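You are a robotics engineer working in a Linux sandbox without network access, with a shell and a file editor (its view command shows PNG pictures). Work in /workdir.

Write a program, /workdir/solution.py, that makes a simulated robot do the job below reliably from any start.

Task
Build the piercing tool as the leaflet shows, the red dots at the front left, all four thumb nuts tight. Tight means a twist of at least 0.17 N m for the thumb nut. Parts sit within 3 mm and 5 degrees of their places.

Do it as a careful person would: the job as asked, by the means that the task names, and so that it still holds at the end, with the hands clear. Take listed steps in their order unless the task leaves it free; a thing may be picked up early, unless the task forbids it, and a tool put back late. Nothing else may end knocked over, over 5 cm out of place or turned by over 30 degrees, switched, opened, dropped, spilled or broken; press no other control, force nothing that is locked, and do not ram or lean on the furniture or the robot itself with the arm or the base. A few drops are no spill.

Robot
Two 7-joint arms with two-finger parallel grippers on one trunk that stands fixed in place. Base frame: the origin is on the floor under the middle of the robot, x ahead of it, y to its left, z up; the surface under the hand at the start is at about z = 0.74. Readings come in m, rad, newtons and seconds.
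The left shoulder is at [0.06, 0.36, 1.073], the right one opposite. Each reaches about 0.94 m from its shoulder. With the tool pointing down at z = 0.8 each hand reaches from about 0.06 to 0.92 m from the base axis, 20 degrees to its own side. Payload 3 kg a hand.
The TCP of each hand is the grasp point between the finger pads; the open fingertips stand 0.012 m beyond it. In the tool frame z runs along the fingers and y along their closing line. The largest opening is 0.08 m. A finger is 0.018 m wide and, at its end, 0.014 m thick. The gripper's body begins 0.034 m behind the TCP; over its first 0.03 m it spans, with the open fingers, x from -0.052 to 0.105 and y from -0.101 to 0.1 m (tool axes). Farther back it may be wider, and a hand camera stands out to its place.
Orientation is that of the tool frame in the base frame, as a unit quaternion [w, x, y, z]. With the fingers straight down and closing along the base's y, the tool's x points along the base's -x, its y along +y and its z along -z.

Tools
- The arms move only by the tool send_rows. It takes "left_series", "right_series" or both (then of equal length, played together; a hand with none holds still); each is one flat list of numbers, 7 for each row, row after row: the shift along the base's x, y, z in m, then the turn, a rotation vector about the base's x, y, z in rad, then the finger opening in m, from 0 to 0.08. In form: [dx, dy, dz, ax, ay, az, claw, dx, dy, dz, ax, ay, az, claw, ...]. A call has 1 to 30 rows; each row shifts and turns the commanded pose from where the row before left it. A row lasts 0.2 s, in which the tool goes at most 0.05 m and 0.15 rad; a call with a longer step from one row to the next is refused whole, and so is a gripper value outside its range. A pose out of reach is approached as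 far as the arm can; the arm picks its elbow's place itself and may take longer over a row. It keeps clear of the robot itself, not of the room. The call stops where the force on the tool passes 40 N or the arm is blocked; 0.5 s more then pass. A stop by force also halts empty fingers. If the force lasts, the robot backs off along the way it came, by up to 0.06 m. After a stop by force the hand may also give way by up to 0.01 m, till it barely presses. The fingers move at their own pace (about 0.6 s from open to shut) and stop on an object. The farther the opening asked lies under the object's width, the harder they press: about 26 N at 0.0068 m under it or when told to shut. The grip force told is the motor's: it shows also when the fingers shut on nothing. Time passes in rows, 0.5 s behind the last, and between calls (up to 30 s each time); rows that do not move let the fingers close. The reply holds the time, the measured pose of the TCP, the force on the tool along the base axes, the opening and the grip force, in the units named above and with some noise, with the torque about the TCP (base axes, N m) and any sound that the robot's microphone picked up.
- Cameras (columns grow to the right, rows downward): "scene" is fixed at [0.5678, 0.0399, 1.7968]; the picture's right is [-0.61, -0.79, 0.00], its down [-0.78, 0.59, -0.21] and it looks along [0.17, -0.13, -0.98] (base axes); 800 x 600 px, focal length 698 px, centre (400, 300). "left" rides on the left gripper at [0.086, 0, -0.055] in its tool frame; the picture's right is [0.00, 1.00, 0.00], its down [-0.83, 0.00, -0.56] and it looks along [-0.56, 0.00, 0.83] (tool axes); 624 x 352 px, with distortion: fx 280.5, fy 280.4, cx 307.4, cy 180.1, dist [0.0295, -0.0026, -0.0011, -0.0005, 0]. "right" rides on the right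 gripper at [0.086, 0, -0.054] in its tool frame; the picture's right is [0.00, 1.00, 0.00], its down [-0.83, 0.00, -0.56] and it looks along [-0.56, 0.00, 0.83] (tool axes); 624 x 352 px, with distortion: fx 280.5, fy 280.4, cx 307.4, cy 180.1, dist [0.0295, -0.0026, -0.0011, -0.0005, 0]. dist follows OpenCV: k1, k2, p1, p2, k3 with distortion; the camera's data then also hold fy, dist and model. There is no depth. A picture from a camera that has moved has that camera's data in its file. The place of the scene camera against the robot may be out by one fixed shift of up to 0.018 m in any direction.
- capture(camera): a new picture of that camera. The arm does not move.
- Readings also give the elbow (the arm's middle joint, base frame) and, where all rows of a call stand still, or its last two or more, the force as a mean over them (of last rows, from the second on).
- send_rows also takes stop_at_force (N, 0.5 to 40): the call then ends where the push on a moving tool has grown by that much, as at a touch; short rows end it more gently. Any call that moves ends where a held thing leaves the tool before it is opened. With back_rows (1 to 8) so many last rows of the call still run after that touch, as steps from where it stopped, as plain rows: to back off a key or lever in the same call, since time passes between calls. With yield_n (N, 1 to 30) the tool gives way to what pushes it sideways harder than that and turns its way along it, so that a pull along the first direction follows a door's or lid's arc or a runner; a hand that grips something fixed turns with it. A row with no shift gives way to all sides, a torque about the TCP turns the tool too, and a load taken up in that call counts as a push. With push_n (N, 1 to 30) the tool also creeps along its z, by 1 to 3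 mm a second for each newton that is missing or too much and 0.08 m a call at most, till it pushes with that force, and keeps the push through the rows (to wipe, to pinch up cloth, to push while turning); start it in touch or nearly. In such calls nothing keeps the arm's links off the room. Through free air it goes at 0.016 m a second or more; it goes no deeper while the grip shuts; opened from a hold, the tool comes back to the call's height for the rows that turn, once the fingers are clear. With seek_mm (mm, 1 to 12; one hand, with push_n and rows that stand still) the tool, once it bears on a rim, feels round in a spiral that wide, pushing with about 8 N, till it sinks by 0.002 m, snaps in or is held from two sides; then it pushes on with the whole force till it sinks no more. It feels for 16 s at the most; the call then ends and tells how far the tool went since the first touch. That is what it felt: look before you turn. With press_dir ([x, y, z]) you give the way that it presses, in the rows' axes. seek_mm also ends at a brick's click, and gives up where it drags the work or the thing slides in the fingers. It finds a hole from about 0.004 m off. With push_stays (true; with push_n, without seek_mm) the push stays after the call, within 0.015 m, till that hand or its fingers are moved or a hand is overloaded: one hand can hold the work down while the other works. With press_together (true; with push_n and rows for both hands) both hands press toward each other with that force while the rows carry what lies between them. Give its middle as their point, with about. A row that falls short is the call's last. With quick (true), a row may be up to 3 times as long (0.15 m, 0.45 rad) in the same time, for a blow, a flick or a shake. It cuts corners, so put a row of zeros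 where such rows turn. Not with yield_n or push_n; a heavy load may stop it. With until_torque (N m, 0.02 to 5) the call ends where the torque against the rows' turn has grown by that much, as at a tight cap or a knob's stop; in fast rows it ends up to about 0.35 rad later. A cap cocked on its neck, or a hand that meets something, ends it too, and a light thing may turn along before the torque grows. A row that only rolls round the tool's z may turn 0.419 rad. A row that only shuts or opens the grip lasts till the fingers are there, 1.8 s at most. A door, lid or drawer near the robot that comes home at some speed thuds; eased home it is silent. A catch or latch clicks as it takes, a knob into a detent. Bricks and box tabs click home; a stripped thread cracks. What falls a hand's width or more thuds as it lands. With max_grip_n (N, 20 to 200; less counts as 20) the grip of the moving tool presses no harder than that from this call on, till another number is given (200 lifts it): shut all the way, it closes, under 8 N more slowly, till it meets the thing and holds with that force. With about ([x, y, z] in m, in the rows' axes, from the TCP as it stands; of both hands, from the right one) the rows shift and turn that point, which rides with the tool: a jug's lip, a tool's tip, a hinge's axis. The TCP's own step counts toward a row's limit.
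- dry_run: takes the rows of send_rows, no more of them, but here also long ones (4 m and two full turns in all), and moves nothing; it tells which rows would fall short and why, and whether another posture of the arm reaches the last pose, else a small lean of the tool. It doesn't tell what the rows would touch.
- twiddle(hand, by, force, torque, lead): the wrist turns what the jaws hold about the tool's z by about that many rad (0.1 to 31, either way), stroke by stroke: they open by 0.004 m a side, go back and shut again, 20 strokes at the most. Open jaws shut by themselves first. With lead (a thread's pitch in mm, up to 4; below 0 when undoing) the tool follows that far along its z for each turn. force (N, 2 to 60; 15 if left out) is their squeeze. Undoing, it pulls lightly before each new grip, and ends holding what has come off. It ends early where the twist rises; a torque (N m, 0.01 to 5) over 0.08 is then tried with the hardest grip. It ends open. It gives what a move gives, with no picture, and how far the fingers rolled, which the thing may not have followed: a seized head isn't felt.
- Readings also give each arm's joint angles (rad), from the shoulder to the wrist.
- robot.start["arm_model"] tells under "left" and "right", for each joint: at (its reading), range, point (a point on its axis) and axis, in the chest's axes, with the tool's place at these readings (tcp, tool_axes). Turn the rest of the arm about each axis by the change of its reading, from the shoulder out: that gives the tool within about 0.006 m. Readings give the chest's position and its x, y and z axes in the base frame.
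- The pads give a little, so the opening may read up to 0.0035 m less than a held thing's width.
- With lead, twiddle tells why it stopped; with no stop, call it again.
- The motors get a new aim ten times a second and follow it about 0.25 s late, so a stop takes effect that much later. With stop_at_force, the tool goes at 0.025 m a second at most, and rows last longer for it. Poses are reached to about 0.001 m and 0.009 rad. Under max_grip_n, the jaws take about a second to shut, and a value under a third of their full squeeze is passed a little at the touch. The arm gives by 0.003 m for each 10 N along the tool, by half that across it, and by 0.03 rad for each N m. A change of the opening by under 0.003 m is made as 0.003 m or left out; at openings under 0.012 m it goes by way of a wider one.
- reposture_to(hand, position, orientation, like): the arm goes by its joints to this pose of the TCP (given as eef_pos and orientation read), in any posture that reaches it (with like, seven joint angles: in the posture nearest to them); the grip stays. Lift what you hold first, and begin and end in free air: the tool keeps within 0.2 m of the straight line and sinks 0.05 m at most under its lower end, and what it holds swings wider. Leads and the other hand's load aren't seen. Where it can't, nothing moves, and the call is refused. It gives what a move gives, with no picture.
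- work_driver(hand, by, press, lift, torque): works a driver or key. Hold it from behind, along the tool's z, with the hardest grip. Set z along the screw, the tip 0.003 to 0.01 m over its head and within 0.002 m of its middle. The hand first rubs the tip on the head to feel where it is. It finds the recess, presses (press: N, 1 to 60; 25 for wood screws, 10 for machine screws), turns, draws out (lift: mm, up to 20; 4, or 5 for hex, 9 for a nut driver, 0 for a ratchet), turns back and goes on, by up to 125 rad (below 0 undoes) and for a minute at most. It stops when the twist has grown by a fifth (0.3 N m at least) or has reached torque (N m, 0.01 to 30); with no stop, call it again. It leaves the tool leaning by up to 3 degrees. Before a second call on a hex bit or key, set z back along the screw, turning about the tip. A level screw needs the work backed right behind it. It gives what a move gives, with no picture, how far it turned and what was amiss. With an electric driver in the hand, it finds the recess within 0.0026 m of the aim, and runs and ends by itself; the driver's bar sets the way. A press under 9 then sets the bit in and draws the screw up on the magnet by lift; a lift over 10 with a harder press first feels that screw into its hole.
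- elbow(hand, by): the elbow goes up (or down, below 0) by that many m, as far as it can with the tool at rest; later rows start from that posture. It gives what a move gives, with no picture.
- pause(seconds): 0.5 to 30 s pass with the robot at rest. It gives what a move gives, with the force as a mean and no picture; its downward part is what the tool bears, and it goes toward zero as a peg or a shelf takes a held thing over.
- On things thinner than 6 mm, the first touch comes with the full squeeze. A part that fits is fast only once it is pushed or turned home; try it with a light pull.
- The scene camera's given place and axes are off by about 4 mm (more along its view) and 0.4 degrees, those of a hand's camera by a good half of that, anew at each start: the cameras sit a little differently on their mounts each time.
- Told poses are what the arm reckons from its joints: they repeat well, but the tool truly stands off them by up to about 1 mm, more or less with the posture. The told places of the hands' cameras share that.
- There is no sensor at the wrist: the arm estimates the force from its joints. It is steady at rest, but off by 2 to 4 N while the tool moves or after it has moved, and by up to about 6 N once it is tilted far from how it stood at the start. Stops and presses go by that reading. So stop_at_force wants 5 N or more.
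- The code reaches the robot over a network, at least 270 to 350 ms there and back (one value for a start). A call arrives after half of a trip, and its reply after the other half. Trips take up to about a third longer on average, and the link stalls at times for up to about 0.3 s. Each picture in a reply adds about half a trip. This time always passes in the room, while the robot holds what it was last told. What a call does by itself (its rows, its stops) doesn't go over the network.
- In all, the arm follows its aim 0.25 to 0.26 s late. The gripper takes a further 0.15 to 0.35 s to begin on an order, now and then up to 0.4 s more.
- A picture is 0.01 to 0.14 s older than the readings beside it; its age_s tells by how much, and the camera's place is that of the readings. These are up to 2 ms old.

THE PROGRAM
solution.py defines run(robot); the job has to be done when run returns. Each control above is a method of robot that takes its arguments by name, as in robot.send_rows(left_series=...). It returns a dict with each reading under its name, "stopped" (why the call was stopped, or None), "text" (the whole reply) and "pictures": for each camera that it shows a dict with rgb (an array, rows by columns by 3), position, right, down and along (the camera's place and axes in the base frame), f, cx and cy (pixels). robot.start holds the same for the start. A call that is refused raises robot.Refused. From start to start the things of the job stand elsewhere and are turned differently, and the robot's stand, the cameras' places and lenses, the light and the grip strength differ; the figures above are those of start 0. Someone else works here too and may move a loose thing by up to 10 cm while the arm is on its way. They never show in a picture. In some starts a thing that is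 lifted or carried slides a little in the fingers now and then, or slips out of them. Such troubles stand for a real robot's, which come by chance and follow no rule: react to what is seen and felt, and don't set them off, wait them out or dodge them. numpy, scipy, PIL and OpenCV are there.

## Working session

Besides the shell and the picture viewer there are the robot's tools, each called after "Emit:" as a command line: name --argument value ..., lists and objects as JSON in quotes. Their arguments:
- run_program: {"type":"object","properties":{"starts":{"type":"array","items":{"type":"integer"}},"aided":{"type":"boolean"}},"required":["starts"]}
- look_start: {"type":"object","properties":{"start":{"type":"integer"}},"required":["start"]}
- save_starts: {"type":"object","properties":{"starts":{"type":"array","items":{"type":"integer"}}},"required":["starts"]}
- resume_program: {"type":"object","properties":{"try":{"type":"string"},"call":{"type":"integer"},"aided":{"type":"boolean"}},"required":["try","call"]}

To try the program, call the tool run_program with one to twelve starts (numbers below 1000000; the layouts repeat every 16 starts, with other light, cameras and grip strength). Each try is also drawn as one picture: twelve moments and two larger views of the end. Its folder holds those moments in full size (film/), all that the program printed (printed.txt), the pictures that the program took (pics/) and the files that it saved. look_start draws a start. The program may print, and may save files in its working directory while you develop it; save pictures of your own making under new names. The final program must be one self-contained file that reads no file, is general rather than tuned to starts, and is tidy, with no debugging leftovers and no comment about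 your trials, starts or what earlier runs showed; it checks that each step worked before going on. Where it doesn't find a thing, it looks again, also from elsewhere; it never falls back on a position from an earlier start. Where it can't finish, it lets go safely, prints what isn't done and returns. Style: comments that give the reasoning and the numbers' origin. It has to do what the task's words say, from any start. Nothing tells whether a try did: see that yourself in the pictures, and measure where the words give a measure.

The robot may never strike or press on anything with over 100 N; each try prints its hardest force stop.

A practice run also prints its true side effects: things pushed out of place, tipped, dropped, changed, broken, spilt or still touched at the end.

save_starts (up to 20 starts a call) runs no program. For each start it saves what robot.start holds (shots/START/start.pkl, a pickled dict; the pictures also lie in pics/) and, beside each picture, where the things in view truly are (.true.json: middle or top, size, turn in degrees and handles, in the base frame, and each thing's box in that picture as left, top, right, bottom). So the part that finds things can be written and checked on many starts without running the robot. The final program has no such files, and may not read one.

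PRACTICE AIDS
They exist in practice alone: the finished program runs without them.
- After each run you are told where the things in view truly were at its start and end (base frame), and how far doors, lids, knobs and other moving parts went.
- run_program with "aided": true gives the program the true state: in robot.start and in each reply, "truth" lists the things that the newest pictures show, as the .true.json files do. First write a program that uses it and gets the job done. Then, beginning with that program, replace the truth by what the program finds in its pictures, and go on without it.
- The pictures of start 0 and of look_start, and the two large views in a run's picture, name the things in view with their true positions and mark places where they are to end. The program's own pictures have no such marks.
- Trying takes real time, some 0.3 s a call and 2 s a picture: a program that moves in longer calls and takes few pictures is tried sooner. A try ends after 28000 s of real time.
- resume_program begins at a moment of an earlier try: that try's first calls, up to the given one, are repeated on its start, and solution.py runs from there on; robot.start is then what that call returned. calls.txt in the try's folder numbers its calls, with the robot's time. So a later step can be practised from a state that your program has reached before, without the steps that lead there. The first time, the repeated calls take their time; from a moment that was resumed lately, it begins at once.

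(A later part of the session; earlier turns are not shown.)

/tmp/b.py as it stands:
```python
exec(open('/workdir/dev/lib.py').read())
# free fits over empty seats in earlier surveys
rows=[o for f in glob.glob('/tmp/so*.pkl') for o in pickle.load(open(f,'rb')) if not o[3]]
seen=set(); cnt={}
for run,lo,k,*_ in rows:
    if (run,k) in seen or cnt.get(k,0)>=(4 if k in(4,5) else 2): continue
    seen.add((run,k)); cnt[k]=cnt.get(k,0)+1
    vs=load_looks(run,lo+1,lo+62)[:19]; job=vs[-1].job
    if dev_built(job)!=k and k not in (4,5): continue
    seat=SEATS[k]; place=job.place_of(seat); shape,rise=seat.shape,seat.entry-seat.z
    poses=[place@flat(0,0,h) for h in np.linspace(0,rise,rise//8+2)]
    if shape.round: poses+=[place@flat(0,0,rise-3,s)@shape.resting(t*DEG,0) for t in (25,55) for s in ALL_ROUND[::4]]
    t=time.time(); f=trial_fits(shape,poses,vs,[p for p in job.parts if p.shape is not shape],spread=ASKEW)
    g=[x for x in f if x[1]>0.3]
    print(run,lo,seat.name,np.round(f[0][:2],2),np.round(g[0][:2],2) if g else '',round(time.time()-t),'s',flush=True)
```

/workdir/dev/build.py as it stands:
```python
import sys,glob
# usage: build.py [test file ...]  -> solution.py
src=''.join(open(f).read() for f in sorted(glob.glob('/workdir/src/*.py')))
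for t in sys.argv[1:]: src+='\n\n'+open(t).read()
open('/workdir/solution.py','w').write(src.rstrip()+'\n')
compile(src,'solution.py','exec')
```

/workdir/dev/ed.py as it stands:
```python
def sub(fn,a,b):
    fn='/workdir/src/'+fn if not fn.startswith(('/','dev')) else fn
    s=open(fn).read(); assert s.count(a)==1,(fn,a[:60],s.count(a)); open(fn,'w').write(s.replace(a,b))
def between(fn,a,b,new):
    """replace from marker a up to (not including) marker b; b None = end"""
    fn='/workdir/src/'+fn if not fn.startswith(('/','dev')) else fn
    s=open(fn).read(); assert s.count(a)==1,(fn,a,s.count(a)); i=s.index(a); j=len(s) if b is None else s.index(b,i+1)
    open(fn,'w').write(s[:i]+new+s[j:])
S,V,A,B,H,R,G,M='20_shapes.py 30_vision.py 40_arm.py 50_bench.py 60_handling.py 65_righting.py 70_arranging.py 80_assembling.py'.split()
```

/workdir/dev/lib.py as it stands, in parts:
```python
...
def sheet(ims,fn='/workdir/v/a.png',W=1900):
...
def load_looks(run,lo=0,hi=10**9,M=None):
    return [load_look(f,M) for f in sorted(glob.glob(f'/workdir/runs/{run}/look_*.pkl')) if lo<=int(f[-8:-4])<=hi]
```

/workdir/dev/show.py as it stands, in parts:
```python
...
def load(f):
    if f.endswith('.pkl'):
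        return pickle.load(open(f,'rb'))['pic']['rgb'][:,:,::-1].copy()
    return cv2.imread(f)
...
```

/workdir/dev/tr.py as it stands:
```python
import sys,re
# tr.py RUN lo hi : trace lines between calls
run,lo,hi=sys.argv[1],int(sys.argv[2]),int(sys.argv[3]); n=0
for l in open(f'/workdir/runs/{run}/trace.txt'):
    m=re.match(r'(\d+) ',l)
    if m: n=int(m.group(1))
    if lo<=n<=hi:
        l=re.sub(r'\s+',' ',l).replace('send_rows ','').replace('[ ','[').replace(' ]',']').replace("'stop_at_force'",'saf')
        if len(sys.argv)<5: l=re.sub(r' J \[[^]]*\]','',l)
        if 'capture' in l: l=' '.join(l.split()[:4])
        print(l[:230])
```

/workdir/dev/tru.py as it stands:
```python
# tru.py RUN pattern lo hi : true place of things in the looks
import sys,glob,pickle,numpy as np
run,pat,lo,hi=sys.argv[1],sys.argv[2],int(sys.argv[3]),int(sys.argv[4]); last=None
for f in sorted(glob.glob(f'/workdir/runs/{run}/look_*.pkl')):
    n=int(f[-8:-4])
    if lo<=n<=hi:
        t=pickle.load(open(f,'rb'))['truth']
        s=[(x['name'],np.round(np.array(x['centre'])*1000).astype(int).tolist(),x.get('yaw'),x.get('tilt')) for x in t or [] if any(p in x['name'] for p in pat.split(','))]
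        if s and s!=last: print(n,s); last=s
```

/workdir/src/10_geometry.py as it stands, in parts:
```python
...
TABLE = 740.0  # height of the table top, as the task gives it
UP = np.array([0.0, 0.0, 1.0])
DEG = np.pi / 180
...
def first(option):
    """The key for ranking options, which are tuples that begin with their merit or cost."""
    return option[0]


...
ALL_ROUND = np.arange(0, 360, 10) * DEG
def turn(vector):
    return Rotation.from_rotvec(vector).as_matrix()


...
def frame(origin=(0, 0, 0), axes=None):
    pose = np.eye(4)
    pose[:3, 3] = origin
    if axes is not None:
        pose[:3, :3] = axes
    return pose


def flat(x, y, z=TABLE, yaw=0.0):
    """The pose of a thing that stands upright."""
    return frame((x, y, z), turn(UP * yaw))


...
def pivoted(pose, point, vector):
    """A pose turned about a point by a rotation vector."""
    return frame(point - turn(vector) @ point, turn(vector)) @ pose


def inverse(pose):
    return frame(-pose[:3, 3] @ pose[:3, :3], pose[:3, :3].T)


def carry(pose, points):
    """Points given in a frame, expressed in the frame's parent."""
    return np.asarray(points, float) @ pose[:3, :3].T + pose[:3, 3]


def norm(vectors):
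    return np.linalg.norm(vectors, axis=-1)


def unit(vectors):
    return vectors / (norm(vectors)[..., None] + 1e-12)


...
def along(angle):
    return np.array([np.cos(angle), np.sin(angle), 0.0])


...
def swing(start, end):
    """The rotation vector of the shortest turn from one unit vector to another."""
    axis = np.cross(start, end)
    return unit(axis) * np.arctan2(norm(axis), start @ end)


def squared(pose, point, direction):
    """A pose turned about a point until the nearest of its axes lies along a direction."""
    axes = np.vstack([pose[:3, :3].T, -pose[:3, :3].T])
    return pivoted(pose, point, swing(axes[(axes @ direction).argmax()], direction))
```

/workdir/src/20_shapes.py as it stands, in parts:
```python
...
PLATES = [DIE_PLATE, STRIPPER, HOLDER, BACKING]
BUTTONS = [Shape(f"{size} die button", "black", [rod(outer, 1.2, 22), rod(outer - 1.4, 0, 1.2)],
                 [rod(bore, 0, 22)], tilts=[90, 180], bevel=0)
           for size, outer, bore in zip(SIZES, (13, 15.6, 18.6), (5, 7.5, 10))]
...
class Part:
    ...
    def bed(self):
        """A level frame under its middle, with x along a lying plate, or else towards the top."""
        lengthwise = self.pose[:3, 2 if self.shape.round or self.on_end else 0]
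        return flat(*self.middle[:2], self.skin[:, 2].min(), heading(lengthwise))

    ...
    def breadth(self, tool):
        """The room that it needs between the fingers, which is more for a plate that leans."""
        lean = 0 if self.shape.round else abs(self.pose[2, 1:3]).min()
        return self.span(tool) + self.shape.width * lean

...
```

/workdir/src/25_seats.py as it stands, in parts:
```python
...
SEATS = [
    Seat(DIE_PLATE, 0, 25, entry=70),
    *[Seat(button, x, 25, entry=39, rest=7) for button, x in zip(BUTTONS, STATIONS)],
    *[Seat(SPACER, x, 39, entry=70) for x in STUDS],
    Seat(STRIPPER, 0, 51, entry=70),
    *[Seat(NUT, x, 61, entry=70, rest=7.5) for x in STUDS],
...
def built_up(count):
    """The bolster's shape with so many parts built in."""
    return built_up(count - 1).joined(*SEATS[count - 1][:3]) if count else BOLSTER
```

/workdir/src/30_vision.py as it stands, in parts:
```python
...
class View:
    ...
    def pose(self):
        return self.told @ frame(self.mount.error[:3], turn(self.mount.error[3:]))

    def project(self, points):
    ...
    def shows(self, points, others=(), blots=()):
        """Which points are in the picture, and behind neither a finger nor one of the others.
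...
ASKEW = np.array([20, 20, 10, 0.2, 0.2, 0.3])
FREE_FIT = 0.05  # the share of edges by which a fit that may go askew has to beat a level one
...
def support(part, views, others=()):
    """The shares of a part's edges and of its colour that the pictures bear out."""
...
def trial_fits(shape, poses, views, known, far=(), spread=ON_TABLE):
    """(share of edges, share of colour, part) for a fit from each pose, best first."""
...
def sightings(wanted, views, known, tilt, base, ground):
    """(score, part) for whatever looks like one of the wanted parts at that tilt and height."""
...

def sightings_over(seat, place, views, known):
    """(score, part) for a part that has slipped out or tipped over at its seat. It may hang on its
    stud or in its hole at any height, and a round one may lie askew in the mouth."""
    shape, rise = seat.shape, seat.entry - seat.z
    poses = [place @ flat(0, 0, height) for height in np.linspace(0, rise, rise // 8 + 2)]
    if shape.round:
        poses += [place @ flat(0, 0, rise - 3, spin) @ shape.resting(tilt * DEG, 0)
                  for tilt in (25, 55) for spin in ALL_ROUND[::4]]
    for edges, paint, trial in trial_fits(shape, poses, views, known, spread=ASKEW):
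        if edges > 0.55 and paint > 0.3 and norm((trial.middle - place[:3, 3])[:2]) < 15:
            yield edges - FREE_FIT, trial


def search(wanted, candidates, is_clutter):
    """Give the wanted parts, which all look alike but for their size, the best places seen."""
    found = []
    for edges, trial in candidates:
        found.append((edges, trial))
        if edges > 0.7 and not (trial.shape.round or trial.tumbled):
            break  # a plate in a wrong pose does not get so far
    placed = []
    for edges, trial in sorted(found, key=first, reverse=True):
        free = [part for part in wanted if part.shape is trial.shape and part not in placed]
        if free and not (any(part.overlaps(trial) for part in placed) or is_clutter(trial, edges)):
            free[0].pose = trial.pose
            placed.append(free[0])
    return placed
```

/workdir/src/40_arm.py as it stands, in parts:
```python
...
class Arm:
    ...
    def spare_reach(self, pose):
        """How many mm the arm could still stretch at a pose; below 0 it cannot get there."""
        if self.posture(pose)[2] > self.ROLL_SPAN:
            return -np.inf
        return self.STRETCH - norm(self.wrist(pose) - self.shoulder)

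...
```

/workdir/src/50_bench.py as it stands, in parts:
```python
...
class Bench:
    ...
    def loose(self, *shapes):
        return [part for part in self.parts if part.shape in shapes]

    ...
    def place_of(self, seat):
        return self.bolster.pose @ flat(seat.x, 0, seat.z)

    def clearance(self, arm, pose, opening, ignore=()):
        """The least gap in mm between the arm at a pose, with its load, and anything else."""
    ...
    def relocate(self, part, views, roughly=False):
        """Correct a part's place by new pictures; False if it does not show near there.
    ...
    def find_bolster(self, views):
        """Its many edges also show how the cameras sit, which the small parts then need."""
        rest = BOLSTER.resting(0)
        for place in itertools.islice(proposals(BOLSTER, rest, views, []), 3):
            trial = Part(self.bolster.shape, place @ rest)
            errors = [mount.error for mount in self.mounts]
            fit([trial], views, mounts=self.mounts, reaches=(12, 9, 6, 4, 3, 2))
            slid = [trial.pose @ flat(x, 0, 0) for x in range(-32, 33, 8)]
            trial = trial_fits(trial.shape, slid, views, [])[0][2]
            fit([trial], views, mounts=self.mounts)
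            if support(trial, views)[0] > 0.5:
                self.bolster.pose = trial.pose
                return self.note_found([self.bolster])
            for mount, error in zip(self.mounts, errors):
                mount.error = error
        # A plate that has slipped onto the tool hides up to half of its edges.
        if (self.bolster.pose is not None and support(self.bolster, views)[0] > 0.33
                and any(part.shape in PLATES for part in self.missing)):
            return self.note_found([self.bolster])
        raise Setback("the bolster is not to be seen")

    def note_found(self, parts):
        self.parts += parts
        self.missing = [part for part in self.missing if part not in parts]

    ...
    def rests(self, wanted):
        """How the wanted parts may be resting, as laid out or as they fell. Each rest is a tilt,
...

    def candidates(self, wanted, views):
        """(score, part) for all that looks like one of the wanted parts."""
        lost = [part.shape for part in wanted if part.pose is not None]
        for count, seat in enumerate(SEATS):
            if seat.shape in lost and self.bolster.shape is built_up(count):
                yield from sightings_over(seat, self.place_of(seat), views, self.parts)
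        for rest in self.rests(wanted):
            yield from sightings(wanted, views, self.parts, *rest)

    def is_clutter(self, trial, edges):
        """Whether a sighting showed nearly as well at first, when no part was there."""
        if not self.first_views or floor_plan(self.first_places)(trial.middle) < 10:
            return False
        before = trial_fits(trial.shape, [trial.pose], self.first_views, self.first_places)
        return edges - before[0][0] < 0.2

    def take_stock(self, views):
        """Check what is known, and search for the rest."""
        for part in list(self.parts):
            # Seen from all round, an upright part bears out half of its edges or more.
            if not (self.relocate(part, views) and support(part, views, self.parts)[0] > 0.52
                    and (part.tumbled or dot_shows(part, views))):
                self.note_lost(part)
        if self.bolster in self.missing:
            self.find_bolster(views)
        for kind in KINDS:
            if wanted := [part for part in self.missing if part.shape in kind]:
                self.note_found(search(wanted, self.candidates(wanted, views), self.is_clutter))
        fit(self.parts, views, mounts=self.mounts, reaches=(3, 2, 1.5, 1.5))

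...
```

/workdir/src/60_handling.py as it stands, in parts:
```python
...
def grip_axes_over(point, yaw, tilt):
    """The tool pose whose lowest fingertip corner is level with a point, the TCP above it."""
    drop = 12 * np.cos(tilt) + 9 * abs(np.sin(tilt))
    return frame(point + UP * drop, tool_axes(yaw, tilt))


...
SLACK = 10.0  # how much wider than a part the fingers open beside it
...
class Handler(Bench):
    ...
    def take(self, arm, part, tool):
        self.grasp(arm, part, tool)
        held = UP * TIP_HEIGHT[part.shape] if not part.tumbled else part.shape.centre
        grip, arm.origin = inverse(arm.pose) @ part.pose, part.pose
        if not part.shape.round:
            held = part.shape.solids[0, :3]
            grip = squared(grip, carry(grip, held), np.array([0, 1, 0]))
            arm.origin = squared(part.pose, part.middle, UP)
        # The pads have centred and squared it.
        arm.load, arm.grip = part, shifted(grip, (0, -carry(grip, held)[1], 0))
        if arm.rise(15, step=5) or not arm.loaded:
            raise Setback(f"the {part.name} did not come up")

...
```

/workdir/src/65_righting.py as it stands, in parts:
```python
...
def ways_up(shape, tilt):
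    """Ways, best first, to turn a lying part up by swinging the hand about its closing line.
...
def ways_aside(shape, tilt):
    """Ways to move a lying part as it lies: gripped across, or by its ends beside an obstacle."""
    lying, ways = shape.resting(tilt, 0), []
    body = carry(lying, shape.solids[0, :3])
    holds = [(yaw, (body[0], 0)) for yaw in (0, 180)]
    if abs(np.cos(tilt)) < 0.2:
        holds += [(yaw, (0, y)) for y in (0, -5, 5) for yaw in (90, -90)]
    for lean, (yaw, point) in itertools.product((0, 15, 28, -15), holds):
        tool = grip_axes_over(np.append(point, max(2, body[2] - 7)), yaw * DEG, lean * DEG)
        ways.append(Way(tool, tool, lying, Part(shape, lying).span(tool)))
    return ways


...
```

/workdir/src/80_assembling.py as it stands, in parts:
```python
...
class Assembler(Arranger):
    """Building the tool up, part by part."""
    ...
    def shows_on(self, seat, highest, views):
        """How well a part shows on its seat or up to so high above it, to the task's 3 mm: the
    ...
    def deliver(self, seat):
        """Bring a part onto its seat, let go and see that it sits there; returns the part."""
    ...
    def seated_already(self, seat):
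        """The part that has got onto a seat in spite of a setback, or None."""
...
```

```bash
cd /workdir && for s in 160 162 165 168 169 170 171 173; do echo "== $s: $(grep -E '^# (DROP|perched)' runs/076_start$s/trace.txt | sed 's/# //; s/  */ /g' | uniq | head -22 | tr '\n' ';')"; done; python3 dev/tr.py 076_start169 180 184 | grep -v support | cut -c1-190; cat > /tmp/c.py <<'E'
exec(open('/workdir/dev/lib.py').read())
ims=[]
for run,lo,hi,k in [('076_start160',781,835,10),('076_start168',790,843,11),('076_start169',942,997,11),('076_start171',628,680,3)]:
    vs=load_looks(run,lo,hi)[:19]; job=vs[0].job; b=job.bolster
    print(run,len(vs),'support',np.round(support(b,vs),2),[p.name for p in job.missing],'shows_on',job.shows_on(SEATS[k],0,vs))
    p=carry(job.place_of(SEATS[k]),UP*(SEATS[k].entry-SEATS[k].z))
    r=110 if k==11 else 60 if k==10 else 30
    good=[v for v in vs if v.shows(p[None]).all()]
    good.sort(key=lambda v:norm(v.pose[:3,3]-p))
    for v in good[:4]:
        u=v.project(p); im=cv2.getRectSubPix((v.image*255).astype(np.uint8),(2*r,int(1.3*r)),(float(u[0]),float(u[1])))
        ims.append(np.ascontiguousarray(cv2.resize(im,(460,300),interpolation=cv2.INTER_CUBIC)[::-1,::-1,::-1]))
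    if run.endswith('169'):
        print(job.relocate(b,vs),support(b,vs,job.parts),[m.error for m in job.mounts])
sheet(ims)
E
OMP_NUM_THREADS=1 python3 /tmp/c.py
```

```text
== 160: 
== 162: 
== 165: 
== 168: 
== 169: 
== 170: 
== 171: 
== 173: 
180 180 
181 181 
182 182 
183 183 
184 184 
076_start160 19 support [0.67 0.43] ['die spring'] shows_on 0
076_start168 19 support [0.34 0.5 ] ['punch holder'] shows_on 0
076_start169 19 support [0.28 0.67] ['punch holder'] shows_on 0.7291380008093886
False (np.float64(0.28465006544608357), np.float64(0.6743814844373504)) [array([-1.08, -0.92, -0.56,  0.  ,  0.  ,  0.  ]), array([-0.12,  1.29, -5.93, -0.  ,  0.  , -0.  ])]
076_start171 19 support [0.66 0.61] ['large die button'] shows_on 0.3507692307692308
```

View /workdir/v/a.png

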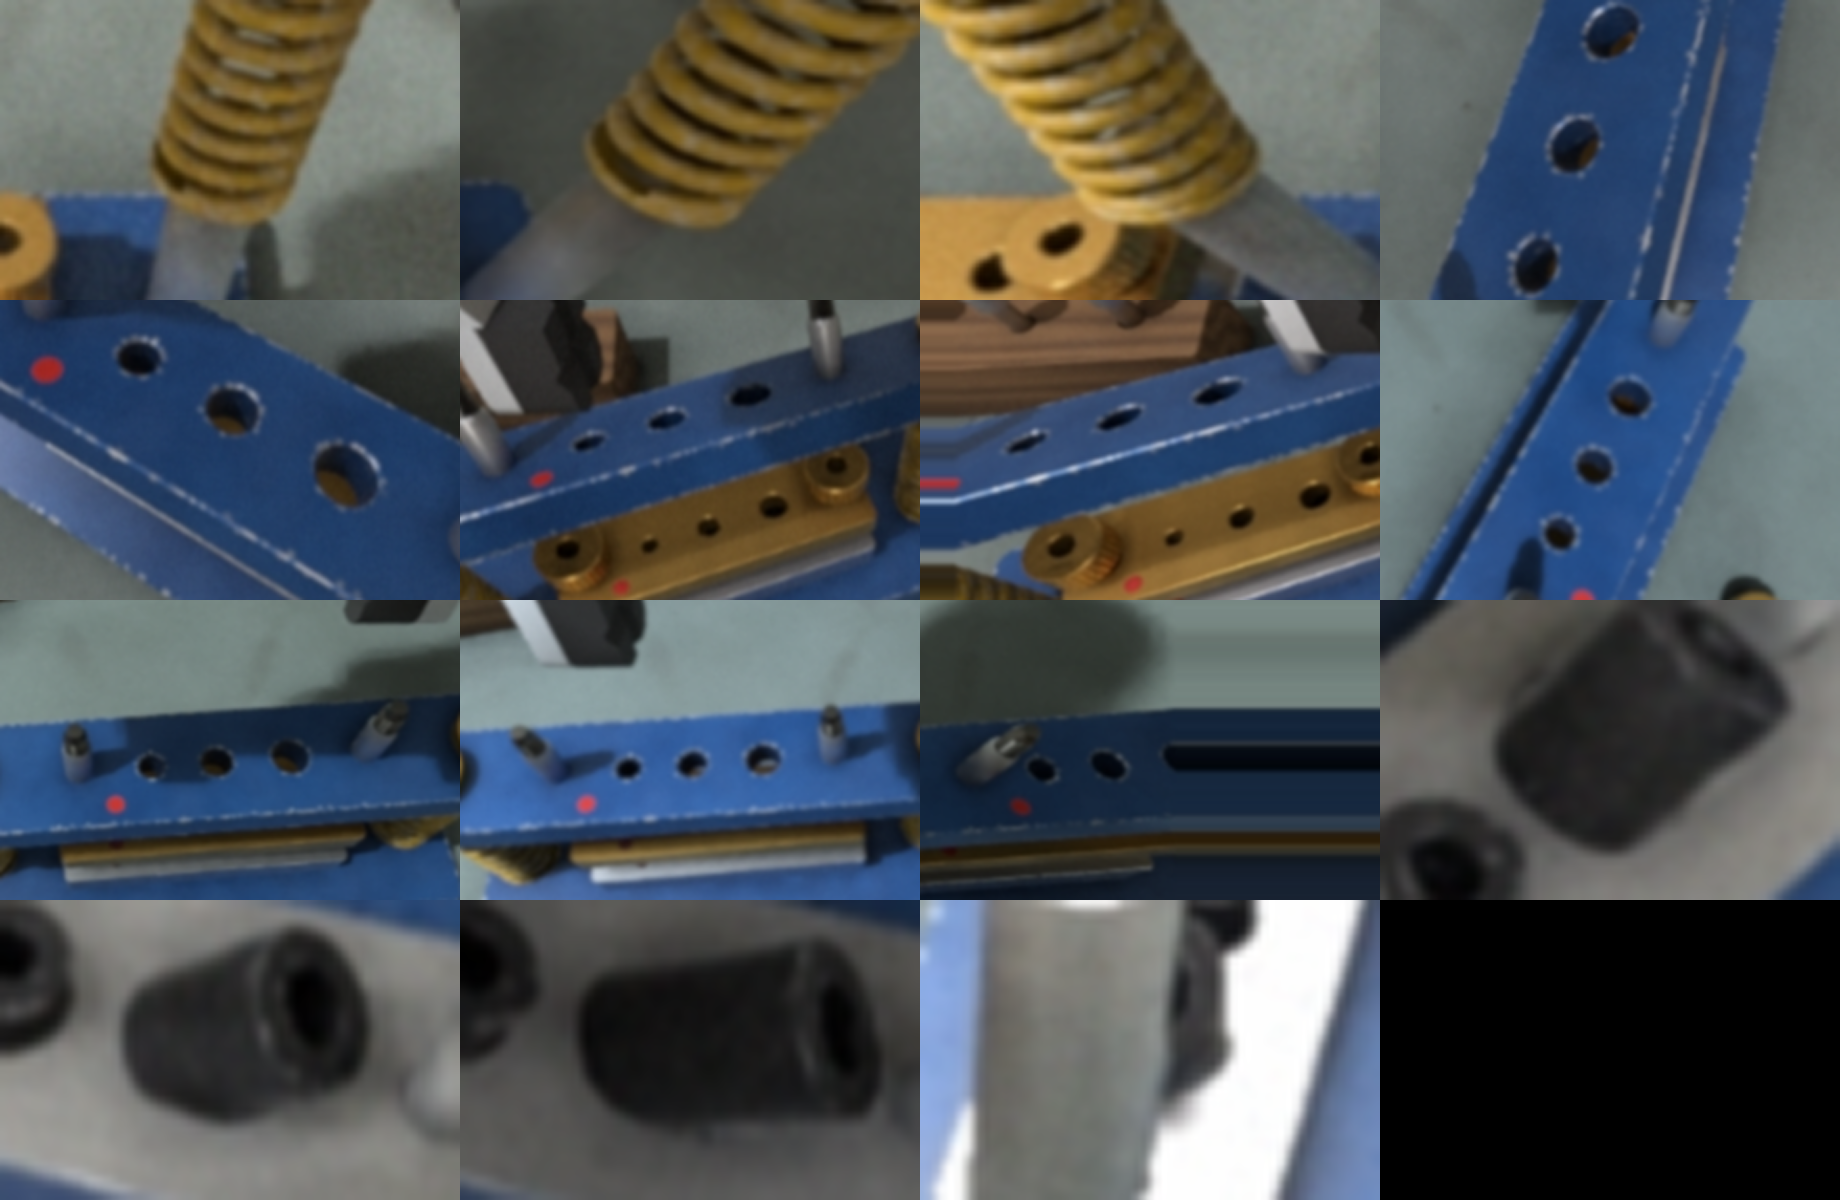

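```bash
cd /workdir && ls -la runs/076_start169/trace.txt; grep -c . runs/076_start169/trace.txt; grep -a -m3 DROP runs/076_start169/trace.txt | cut -c1-100; sed -n '176,186p' runs/076_start169/calls.txt | tr '\n' ';'; cat > /tmp/d.py <<'E'
exec(open('/workdir/dev/lib.py').read())
for run,lo,hi,k in [('076_start160',781,835,10),('076_start168',790,843,11),('076_start169',942,997,11),('076_start171',628,680,3)]:
    vs=load_looks(run,lo,hi)[:19]; job=vs[0].job; b=job.bolster
    seat=SEATS[k]; place=job.place_of(seat); shape,rise=seat.shape,seat.entry-seat.z
    print(run,[(x['name'],np.round(np.array(x['centre'])*1000),x.get('tilt')) for x in vs[12].d['truth'] if shape.name in x['name']])
    poses=[(('h',h),place@flat(0,0,h)) for h in np.linspace(0,rise,rise//8+2)]
    if shape.round: poses+=[((t,round(s/DEG),d),place@flat(0,0,rise-d,s)@frame((0,0,0),turn((0,t*DEG,0)))) for t,d in ((15,5),(25,3),(50,-3)) for s in ALL_ROUND[::4]]
    else: poses+=[((h,p),place@flat(0,0,h)@frame((0,0,0),turn((0,p*DEG,0)))) for h in (rise-10,rise-4) for p in (-4,4)]
    for far in ((),(14,10)):
        res=[]
        for n,p in poses:
            e,pa,t=trial_fits(shape,[p],vs,job.parts,far,ASKEW)[0]
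            res.append((round(e,2),round(pa,2),n,(inverse(place)@t.pose)[:3,3].round(1),round(t.tilt/DEG,1)))
        res.sort(key=first,reverse=True)
        for r in res[:4]: print('  ',far,*r)
E
OMP_NUM_THREADS=1 python3 /tmp/d.py | sed 's/np.float64//g'
```

```text
-rw-r--r-- 1 agent agent 29499 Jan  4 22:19 runs/076_start169/trace.txt
2587
301 # DROP
449 # DROP
591 # DROP
176 331.6 s send_rows;177 333.3 s reposture_to;178 336.6 s send_rows;179 337.8 s send_rows;180 338.2 s capture;181 341.4 s send_rows;182 342.8 s send_rows;183 344.6 s send_rows;184 345.6 s send_rows;185 347.1 s send_rows;186 348.9 s send_rows;076_start160 [('die spring', array([695.,  49., 795.]), 0), ('die spring', array([ 703., -151.,  873.]), 16)]
   () 0.65 0.94 (15, 80, 5) [-1.1 -0.3 79.4] 15.8
   () 0.38 0.89 ('h', (15.818181818181818)) [ 8.5  0.9 20.8] 6.7
   () 0.36 0.8 (15, 40, 5) [-1.1  0.2 80.8] 15.0
   () 0.34 0.79 ('h', (23.727272727272727)) [ 8.8  7.  22.5] 9.1
   (14, 10) 0.66 0.96 (15, 40, 5) [-1.  -0.2 79.3] 15.6
   (14, 10) 0.65 0.94 (15, 80, 5) [-1.  -0.2 79.3] 15.6
   (14, 10) 0.42 0.77 (25, 80, 3) [-1.5 -1.5 79.8] 22.3
   (14, 10) 0.39 0.67 ('h', (87.0)) [ 0.9  4.2 82.7] 1.7
076_start168 [('punch holder', array([700., -48., 866.]), 22)]
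   () 0.35 0.82 ('h', (13.0)) [ 0.1  3.3 14.8] 1.6
   () 0.3 0.82 ('h', (19.5)) [ 0.5  2.4 16.2] 2.9
   () 0.28 0.83 (22, -4) [ 0.3  2.6 17. ] 2.2
   () 0.27 0.84 (16, -4) [ 0.5  3.4 13.7] 2.5
   (14, 10) 0.36 0.83 ('h', (13.0)) [ 0.3  3.1 15.2] 2.7
   (14, 10) 0.36 0.83 ('h', (19.5)) [ 0.6  3.1 15.3] 2.5
   (14, 10) 0.36 0.83 (16, -4) [ 0.3  3.1 15.2] 2.8
   (14, 10) 0.36 0.83 (22, -4) [ 0.3  3.1 15.2] 2.8
076_start169 [('punch holder', array([690., -50., 847.]), 0)]
   () 0.73 0.84 ('h', (0.0)) [-0.4  1.3 -0.1] 0.3
   () 0.73 0.84 ('h', (6.5)) [-0.4  1.3 -0.1] 0.3
   () 0.26 0.71 (16, -4) [ 1.4 -1.7 12.4] 7.3
   () 0.24 0.7 (16, 4) [-1.7  1.9 12.4] 8.2
   (14, 10) 0.73 0.84 ('h', (0.0)) [-0.4  1.3 -0.1] 0.3
   (14, 10) 0.73 0.84 ('h', (6.5)) [-0.4  1.3 -0.1] 0.3
   (14, 10) 0.73 0.84 ('h', (13.0)) [-0.4  1.3 -0.1] 0.3
   (14, 10) 0.73 0.84 (16, 4) [-0.4  1.3 -0.1] 0.3
076_start171 [('large die button', array([694., -75., 784.]), 38)]
   () 0.75 0.93 (15, 0, 5) [-5.6 -0.4  9.8] 36.6
   () 0.75 0.91 (15, 40, 5) [-6.1 -0.7 10.4] 38.1
   () 0.73 0.92 (15, 320, 5) [-5.8 -0.5 10.1] 37.2
   () 0.73 0.94 (25, 320, 3) [-6.3 -0.5 10.7] 39.0
   (14, 10) 0.75 0.91 (25, 320, 3) [-6.3 -0.5 10.7] 39.1
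   (14, 10) 0.74 0.94 ('h', (14.0)) [-6.  -0.6 10.3] 37.7
   (14, 10) 0.74 0.91 (15, 320, 5) [-6.2 -0.5 10.5] 38.5
   (14, 10) 0.73 0.93 (15, 280, 5) [-6.  -0.5 10.4] 38.0
```

```bash
cd /workdir && cat > /tmp/e.py <<'E'
exec(open('/workdir/dev/lib.py').read())
for n in (690,745,800):
    v=load_looks('076_start171',n,n+6)[0]; job=v.job
    p=job.loose(BUTTONS[2])[0]; place=job.place_of(SEATS[3])
    print((inverse(place)@p.pose)[:3,2:].T,p.tilt/DEG,p.bed[2,3]-TABLE)
up=ways_up(p.shape,p.tilt); aside=ways_aside(p.shape,p.tilt)
for name,ways in (('up',up),('aside',aside)):
    print(name,len(ways))
    for w in ways[:8]:
        tool=p.bed@w.taking
        print('  ',(inverse(place)@tool)[:3,3].round(1),round(np.arccos(-tool[2,2])/DEG),[(round(max(-999,a.spare_reach(tool))),round(job.clearance(a,tool,w.span+SLACK,[p]),1)) for a in (job.left,job.right)])
for n in range(170,190):
    for v in load_looks('076_start169',n,n): print(n,v.d['side'],v.d['tool'][:3,3],v.arm.load and v.arm.load.name)
E
OMP_NUM_THREADS=1 python3 /tmp/e.py | sed 's/np.float64//g'; cat runs/076_start169/printed.txt | head -2 | cut -c1-200
```

```text
[[ 0.64  0.01  0.77]
 [-5.77 -0.8  10.85]] 39.71889963789531 30.410310758832907
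[[ 0.64  0.01  0.77]
 [-5.75 -0.76 10.85]] 39.71889922471111 30.410314102525717
[[ 0.64  0.01  0.77]
 [-5.73 -0.7  10.85]] 39.71889877056979 30.410314101869176
up 17
   [ 1.3 -0.6 29.8] 20 [(-12, (-11.4)), (-999, (-11.4))]
   [ 1.3 -0.6 29.8] 20 [(-999, (-12.1)), (127, (-12.1))]
   [ 1.3 -0.6 29.4] 16 [(-2, (-7.7)), (-999, (-7.7))]
   [ 1.3 -0.6 29.4] 16 [(-999, (-8.7)), (124, (-8.7))]
   [ 1.3 -0.6 30. ] 24 [(-22, (-13.1)), (-999, (-13.1))]
   [ 1.3 -0.6 30. ] 24 [(-999, (-12.6)), (129, (-12.6))]
   [ 3.3 -0.6 29. ] 12 [(6, (-4.9)), (-999, (-4.9))]
   [ 3.3 -0.6 29. ] 12 [(-999, (-4.2)), (121, (-4.2))]
aside 8
   [ 1.7 -0.6 24.8] 0 [(34, (-1.2)), (-999, (-1.2))]
   [ 1.7 -0.6 24.8] 0 [(-999, (-4.7)), (107, (-4.7))]
   [ 1.7 -0.6 26.7] 15 [(0, (-7.5)), (-999, (-7.5))]
   [ 1.7 -0.6 26.7] 15 [(-999, (-0.9)), (86, (-0.9))]
   [ 1.7 -0.6 27.6] 28 [(-33, (-15.6)), (-999, (-15.6))]
   [ 1.7 -0.6 27.6] 28 [(-999, (-0.7)), (64, (-0.7))]
   [ 1.7 -0.6 26.7] 15 [(62, (-9.4)), (-999, (-9.4))]
   [ 1.7 -0.6 26.7] 15 [(-999, (-10.2)), (123, (-10.2))]
175 right [ 745.4 -134.6  869.1] None
180 left [689.1  51.4 868.5] None
188 left [691.2  51.5 868.9] None
183 STOP
DROP die plate 301; DROP large die button 449; DROP lower left thumb nut 591; DROP lower right thumb nut 692; DROP right die spring 814; DROP punch holder 941; 997 setback: the bolster is not to be se
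```

```bash
cd /workdir && python3 - <<'E'
exec(open('dev/ed.py').read())
between(V,'def sightings_over(','def search(wanted','''def sightings_over(seat, place, views, known):
    """(score, part) for a part that has slipped out or tipped over at its seat. It may hang on its
    stud or in its hole at any height, or be cocked there some 5 mm below the entry."""
    shape, rise = seat.shape, seat.entry - seat.z
    poses = [place @ flat(0, 0, height) for height in np.linspace(0, rise, rise // 8 + 2)]
    poses += [place @ frame(UP * (rise - 5), turn(tilt * DEG * along(angle))) for tilt in (18, 45)
              for angle in (ALL_ROUND[::3] if shape.round else (0, np.pi))]
    for edges, paint, trial in trial_fits(shape, poses, views, known, (14, 10), ASKEW):
        # Over an empty seat such fits come to 0.45 of the edges. The next seat is 24 mm off.
        if edges > 0.55 and paint > 0.3 and norm((trial.middle - place[:3, 3])[:2]) < 15:
            yield edges - FREE_FIT, trial


''')
between(B,'    def candidates(self','    def is_clutter(self','''    def caught(self, wanted, views):
        """(score, part) for whatever looks like a wanted part on or over the next free seat."""
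        lost = [part.shape for part in wanted if part.pose is not None]
        for count, seat in enumerate(SEATS):
            if seat.shape in lost and self.bolster.shape is built_up(count):
                yield from sightings_over(seat, self.place_of(seat), views, self.parts)

    def candidates(self, wanted, views):
        yield from self.caught(wanted, views)
        for rest in self.rests(wanted):
            yield from sightings(wanted, views, self.parts, *rest)

''')
sub(B,'''        """Check what is known, and search for the rest."""
''','''        """Check what is known, and search for the rest."""
        # A plate that has slipped onto the tool hides most of it, so that has to be known first.
        plates = [part for part in self.missing if part.shape in PLATES]
        self.note_found(search(plates, self.caught(plates, views), self.is_clutter))
''')
sub(B,'''        # A plate that has slipped onto the tool hides up to half of its edges.
''','''        # A fallen plate that leans on the tool may hide half of its edges.
''')
sub(R,'''    for lean, (yaw, point) in itertools.product((0, 15, 28, -15), holds):
        tool = grip_axes_over(np.append(point, max(2, body[2] - 7)), yaw * DEG, lean * DEG)
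''','''    # One that is cocked in a hole has to be gripped higher up, clear of the rim.
    depths = (7,) if abs(shape.tilts - tilt).min() < 0.01 else (7, 3)
    for depth, lean, (yaw, point) in itertools.product(depths, (0, 15, 28, -15), holds):
        tool = grip_axes_over(np.append(point, max(2, body[2] - depth)), yaw * DEG, lean * DEG)
''')
sub(H,'''            arm.origin = squared(part.pose, part.middle, UP)
''','''            arm.origin = squared(part.pose, part.middle, UP)
        elif part.tilt > 2 * DEG and not part.tumbled:  # it was cocked on its seat
            axis = grip[:3, 2]
            grip = pivoted(grip, carry(grip, held), swing(axis, unit(axis * (1, 0, 1))))
''')
E
awk 'length>100' src/*.py; python3 -m pyflakes <(cat src/*.py) 2>/dev/null
cat > /tmp/f.py <<'E'
exec(open('/workdir/dev/lib.py').read())
Arm.can_work_at=lambda self,*p: True
class Done(Exception): pass
def take(self,arm,part,tool):
    print('   take',arm.side,part.name,(inverse(part.pose)@tool)[:3,3],'lean',round(np.arccos(-tool[2,2])/DEG),'axis.y',round((inverse(tool)@part.pose)[1,2],2),'gap',round(self.clearance(arm,tool,part.breadth(tool)+SLACK,[part]),1),'own gap',round(self.clearance(arm,tool,part.breadth(tool)+SLACK),1)); raise Done
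Assembler.take=take
Assembler.confirm=lambda *a: True
cases=[('076_start160',781,835,10),('076_start168',790,843,11),('076_start169',942,997,11),('076_start171',628,680,3)]
if sys.argv[1]=='b':
    import re
    cases=[]
    for s in (165,173,170):
        t=open(f'/workdir/runs/076_start{s}/printed.txt').read()
        cases+=[(f'076_start{s}',int(n)+1,int(n)+62,[x.name for x in SEATS].index(name)) for name,n in re.findall(r'DROP ([a-z ]+) (\d+);',t)]
for run,lo,hi,k in cases:
    vs=load_looks(run,lo,hi)[:19]; job=vs[0].job
    for v in vs: v.mount=getattr(job,v.d['side']).mount
    t=time.time(); job.overview=vs; job.take_stock(vs)
    p=job.parts[-1]
    print(run,SEATS[k].name,'missing',[p.name for p in job.missing],p.name,(inverse(job.place_of(SEATS[k]))@p.pose)[:3,3].round(1),round(p.tilt/DEG,1),'seated',bool(s:=job.seated_already(SEATS[k])),round(time.time()-t),'s',flush=True)
    if not s and sys.argv[1]=='a':
        try: job.deliver(SEATS[k])
        except Done: pass
        except Setback as e: print('   SETBACK',e)
E
export OMP_NUM_THREADS=1; (timeout 280 python3 /tmp/f.py b > /tmp/fb.txt 2>&1 & timeout 280 python3 /tmp/f.py a
sed -i 's/^    if shape.round: poses+=.*/    poses+=[place@frame(UP*(rise-5),turn(t*DEG*along(a))) for t in (18,45) for a in (ALL_ROUND[::3] if shape.round else (0,np.pi))]/; s/,spread=ASKEW)/,(14,10),ASKEW); f=[x for x in f if norm((x[2].middle-place[:3,3])[:2])<15] or f/' /tmp/b.py; timeout 150 python3 /tmp/b.py | awk '{$1="";$2="";print}' | tr '\n' ';'; wait); echo; cat /tmp/fb.txt
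```

```text
076_start160 right die spring missing [] die spring [-0.2 -0.4 79.3] 15.6 seated False 24 s
   take left die spring [-1.65 -3.5  59.82] lean 20 axis.y 0.12 gap 15.0 own gap 3.4
076_start168 punch holder missing [] punch holder [-0.5  0.1 21.1] 22.1 seated False 9 s
   take right punch holder [ 0.   -0.26 14.  ] lean 20 axis.y -0.04 gap 15.0 own gap 13.0
076_start169 punch holder missing [] punch holder [ 0.2 -0.1 -0.1] 0.3 seated True 9 s
076_start171 large die button missing [] large die button [-5.6 -0.8 10.6] 38.8 seated False 22 s
   take left large die button [-5.64 -0.   18.61] lean 0 axis.y -0.0 gap 2.7 own gap 2.7
  punch holder [0.19 0.23] [0.15 0.31] 2 s;  lower right thumb nut [0.35 0.75] [0.35 0.75] 2 s;  left spacer [0.34 0.38] [0.34 0.38] 3 s;  medium die button [0.7 0. ] 2 s;  right spacer [0.36 0.1 ] [0.28 0.78] 2 s;  left spacer [0.31 0.47] [0.31 0.47] 3 s;  right spacer [0.27 0.96] [0.27 0.96] 3 s;  large die button [0.36 0.14] 3 s;  punch holder [0.17 0.09] 2 s;  right die spring [0.2 0.07] 3 s;  left spacer [0.34 0.61] [0.34 0.61] 3 s;  medium die button [0.75 0. ] 2 s;  right spacer [0.36 0.13] [0.28 0.33] 2 s;  upper right thumb nut [0.37 0.04] 1 s;  left spacer [0.35 0.41] [0.35 0.41] 3 s;  right spacer [0.34 0.19] [0.32 0.76] 2 s;  medium punch [0.22 0. ] 1 s;  backing plate [0.29 0.02] 1 s;  upper right thumb nut [0.4 0. ] 1 s;  large punch [0.24 0.27] [0.18 0.36] 2 s;  backing plate [0.38 0. ] 1 s;  large die button [0.44 0.1 ] 2 s;  stripper plate [0.35 0. ] 1 s;  stripper plate [0.35 0. ] 1 s;  lower left thumb nut [0.29 0.73] [0.29 0.73] 2 s;  left die spring [0.18 0.07] 4 s;  small punch [0.23 0. ] 3 s;  right die spring [0.15 0.08] 3 s;  large punch [0.23 0. ] 1 s;  upper left thumb nut [0.37 0. ] 1 s;  medium punch [0.23 0. ]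 3 s;  lower right thumb nut [0.31 0.76] [0.31 0.76] 2 s;  small punch [0.23 0.04] 2 s;  upper left thumb nut [0.34 0. ] 1 s;  small die button [0.4 0.1] [0.3 0.38] 2 s;  left die spring [0.2 0. ] 4 s;
076_start165 die plate missing [] die plate [-0.1  0.4 -0.1] 0.3 seated True 11 s
076_start165 small die button missing [] small die button [ 1.6 -0.1 10.1] 4.1 seated True 22 s
076_start165 medium die button missing [] medium die button [-5.7 -0.4 11.6] 46.4 seated False 22 s
076_start165 stripper plate missing [] stripper plate [-0.2 -0.1  0. ] 0.5 seated True 9 s
076_start165 lower left thumb nut missing [] thumb nut [ 0.5 -0.2  7.3] 2.4 seated True 32 s
076_start165 left die spring missing [] die spring [-1.2 -1.1  0.1] 0.1 seated True 22 s
076_start165 right die spring missing [] die spring [0.7 0.  1. ] 0.9 seated True 23 s
076_start165 medium punch missing [] medium punch [1.5 0.6 0.7] 1.5 seated True 20 s
076_start165 backing plate missing [] backing plate [ 0.1 -0.1  0.5] 0.8 seated True 7 s
076_start173 right spacer missing [] spacer [261.9 269.1 -29.9] 90.0 seated True 17 s
076_start173 small punch missing [] small punch [   4.3 -165.9  -53.8] 84.0 seated False 22 s
076_start173 large punch missing [] large punch [0.8 1.  0.9] 1.5 seated True 18 s
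076_start173 backing plate missing [] backing plate [-0.1 -0.   0.5] 0.5 seated True 8 s
076_start173 upper left thumb nut missing [] thumb nut [0.3 0.1 8.1] 1.0 seated True 40 s
```

```bash
cd /workdir && python3 dev/tru.py 076_start173 spacer 490 560 | cut -c1-200; cat > /tmp/g.py <<'E'
exec(open('/workdir/dev/lib.py').read())
vs=load_looks('076_start173',496,557)[:19]; job=vs[0].job; seat=SEATS[5]
for v in vs: v.mount=getattr(job,v.d['side']).mount
print([(p.name,p.pose[:3,3]) for p in job.missing],job.shows_on(seat,0,vs))
print([(round(e,2),(inverse(job.place_of(seat))@t.pose)[:3,3]) for e,t in job.caught(job.missing,vs)][:3])
job.take_stock(vs); p=job.parts[-1]; print(p.pose[:3,3],support(p,vs,job.parts))
E
OMP_NUM_THREADS=1 python3 /tmp/g.py
```

```text
492 [('spacer', [703, -82, 825], 52.0, 0), ('spacer', [699, 22, 785], -81.0, 0)]
503 [('spacer', [704, -82, 785], 62.0, 0), ('spacer', [699, 22, 785], -81.0, 0)]
[('spacer', array([701.81, -83.51, 814.22]))] 0.6403508771929822
[]
[ 984.89 -331.45  749.14] (np.float64(0.3582802547770701), np.float64(0.948051948051948))
```

```bash
cd /workdir && python3 - <<'E'
exec(open('dev/ed.py').read())
between(V,'    for edges, paint, trial in trial_fits(shape, poses, views, known, (14, 10), ASKEW):','def search(wanted','''    for far in (), (14, 10):
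        for edges, paint, trial in trial_fits(shape, poses, views, known, far, ASKEW):
            # An empty seat lacks the colour or stays under 0.45. The next one is 24 mm off.
            if edges > 0.55 and paint > 0.3 and norm((trial.middle - place[:3, 3])[:2]) < 15:
                yield edges - FREE_FIT, trial


''')
E
export OMP_NUM_THREADS=1; (python3 /tmp/g.py & timeout 200 python3 /tmp/f.py a; wait); python3 dev/build.py; awk 'length>100' solution.py; python3 -c "import solution"; grep -n -B3 -A2 '^# ------.* \(the leaflet\|pictures\|assembling\)' solution.py | cut -c1-90; cp solution.py dev/final_c.py; md5sum solution.py; wc -l solution.py
```

```text
[('spacer', array([701.81, -83.51, 814.22]))] 0.6403508771929822
[(np.float64(0.58), array([0.21, 0.48, 0.3 ]))]
[704.5  -82.14 779.31] (np.float64(0.6789727126805779), np.float64(0.9487179487179487))
076_start160 right die spring missing [] die spring [-0.3 -0.5 79.4] 15.7 seated False 29 s
   take left die spring [-1.68 -3.5  59.82] lean 20 axis.y 0.12 gap 15.0 own gap 3.4
076_start168 punch holder missing [] punch holder [-0.5  0.1 21.1] 22.1 seated False 11 s
   take right punch holder [ 0.   -0.26 14.  ] lean 20 axis.y -0.04 gap 15.0 own gap 13.0
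076_start169 punch holder missing [] punch holder [ 0.2 -0.1 -0.1] 0.3 seated True 12 s
076_start171 large die button missing [] large die button [-5.6 -0.8 10.6] 38.8 seated False 26 s
   take left large die button [-5.64 -0.   18.61] lean 0 axis.y -0.0 gap 2.7 own gap 2.7
392-FOREARM_CORNERS = hull_of(FOREARM[0], grow=0)
393-
394-
395:# ---------------------------------------------------------------- the leaflet
396-
397-class Seat(NamedTuple):
--
430-    """The bolster's shape with so many parts built in."""
431-    return built_up(count - 1).joined(*SEATS[count - 1][:3]) if count else BOLSTER
432-
433:# ---------------------------------------------------------------- pictures
434-
435-class Mount:
--
2078-        self.inspect(arm, part, shifted(tool, by), 35, roughly=True)
2079-
2080-
2081:# ---------------------------------------------------------------- assembling
2082-
2083-# The hand's told place is up to 1 mm off, so the tool may seem that far off the tabl
92dbdd27e3a193569009410cf32c82b8  solution.py
2383 solution.py
```

```bash
cd /workdir && echo >> src/25_seats.py && python3 dev/build.py && python3 -c "import solution" && cp solution.py dev/final_c.py && md5sum solution.py && grep -n -i -E 'truth|debug|open\(|pickle|start [0-9]|trial run' solution.py | head
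```

```text
1336353bd653c8072d10a69bbe5968ba  solution.py
```

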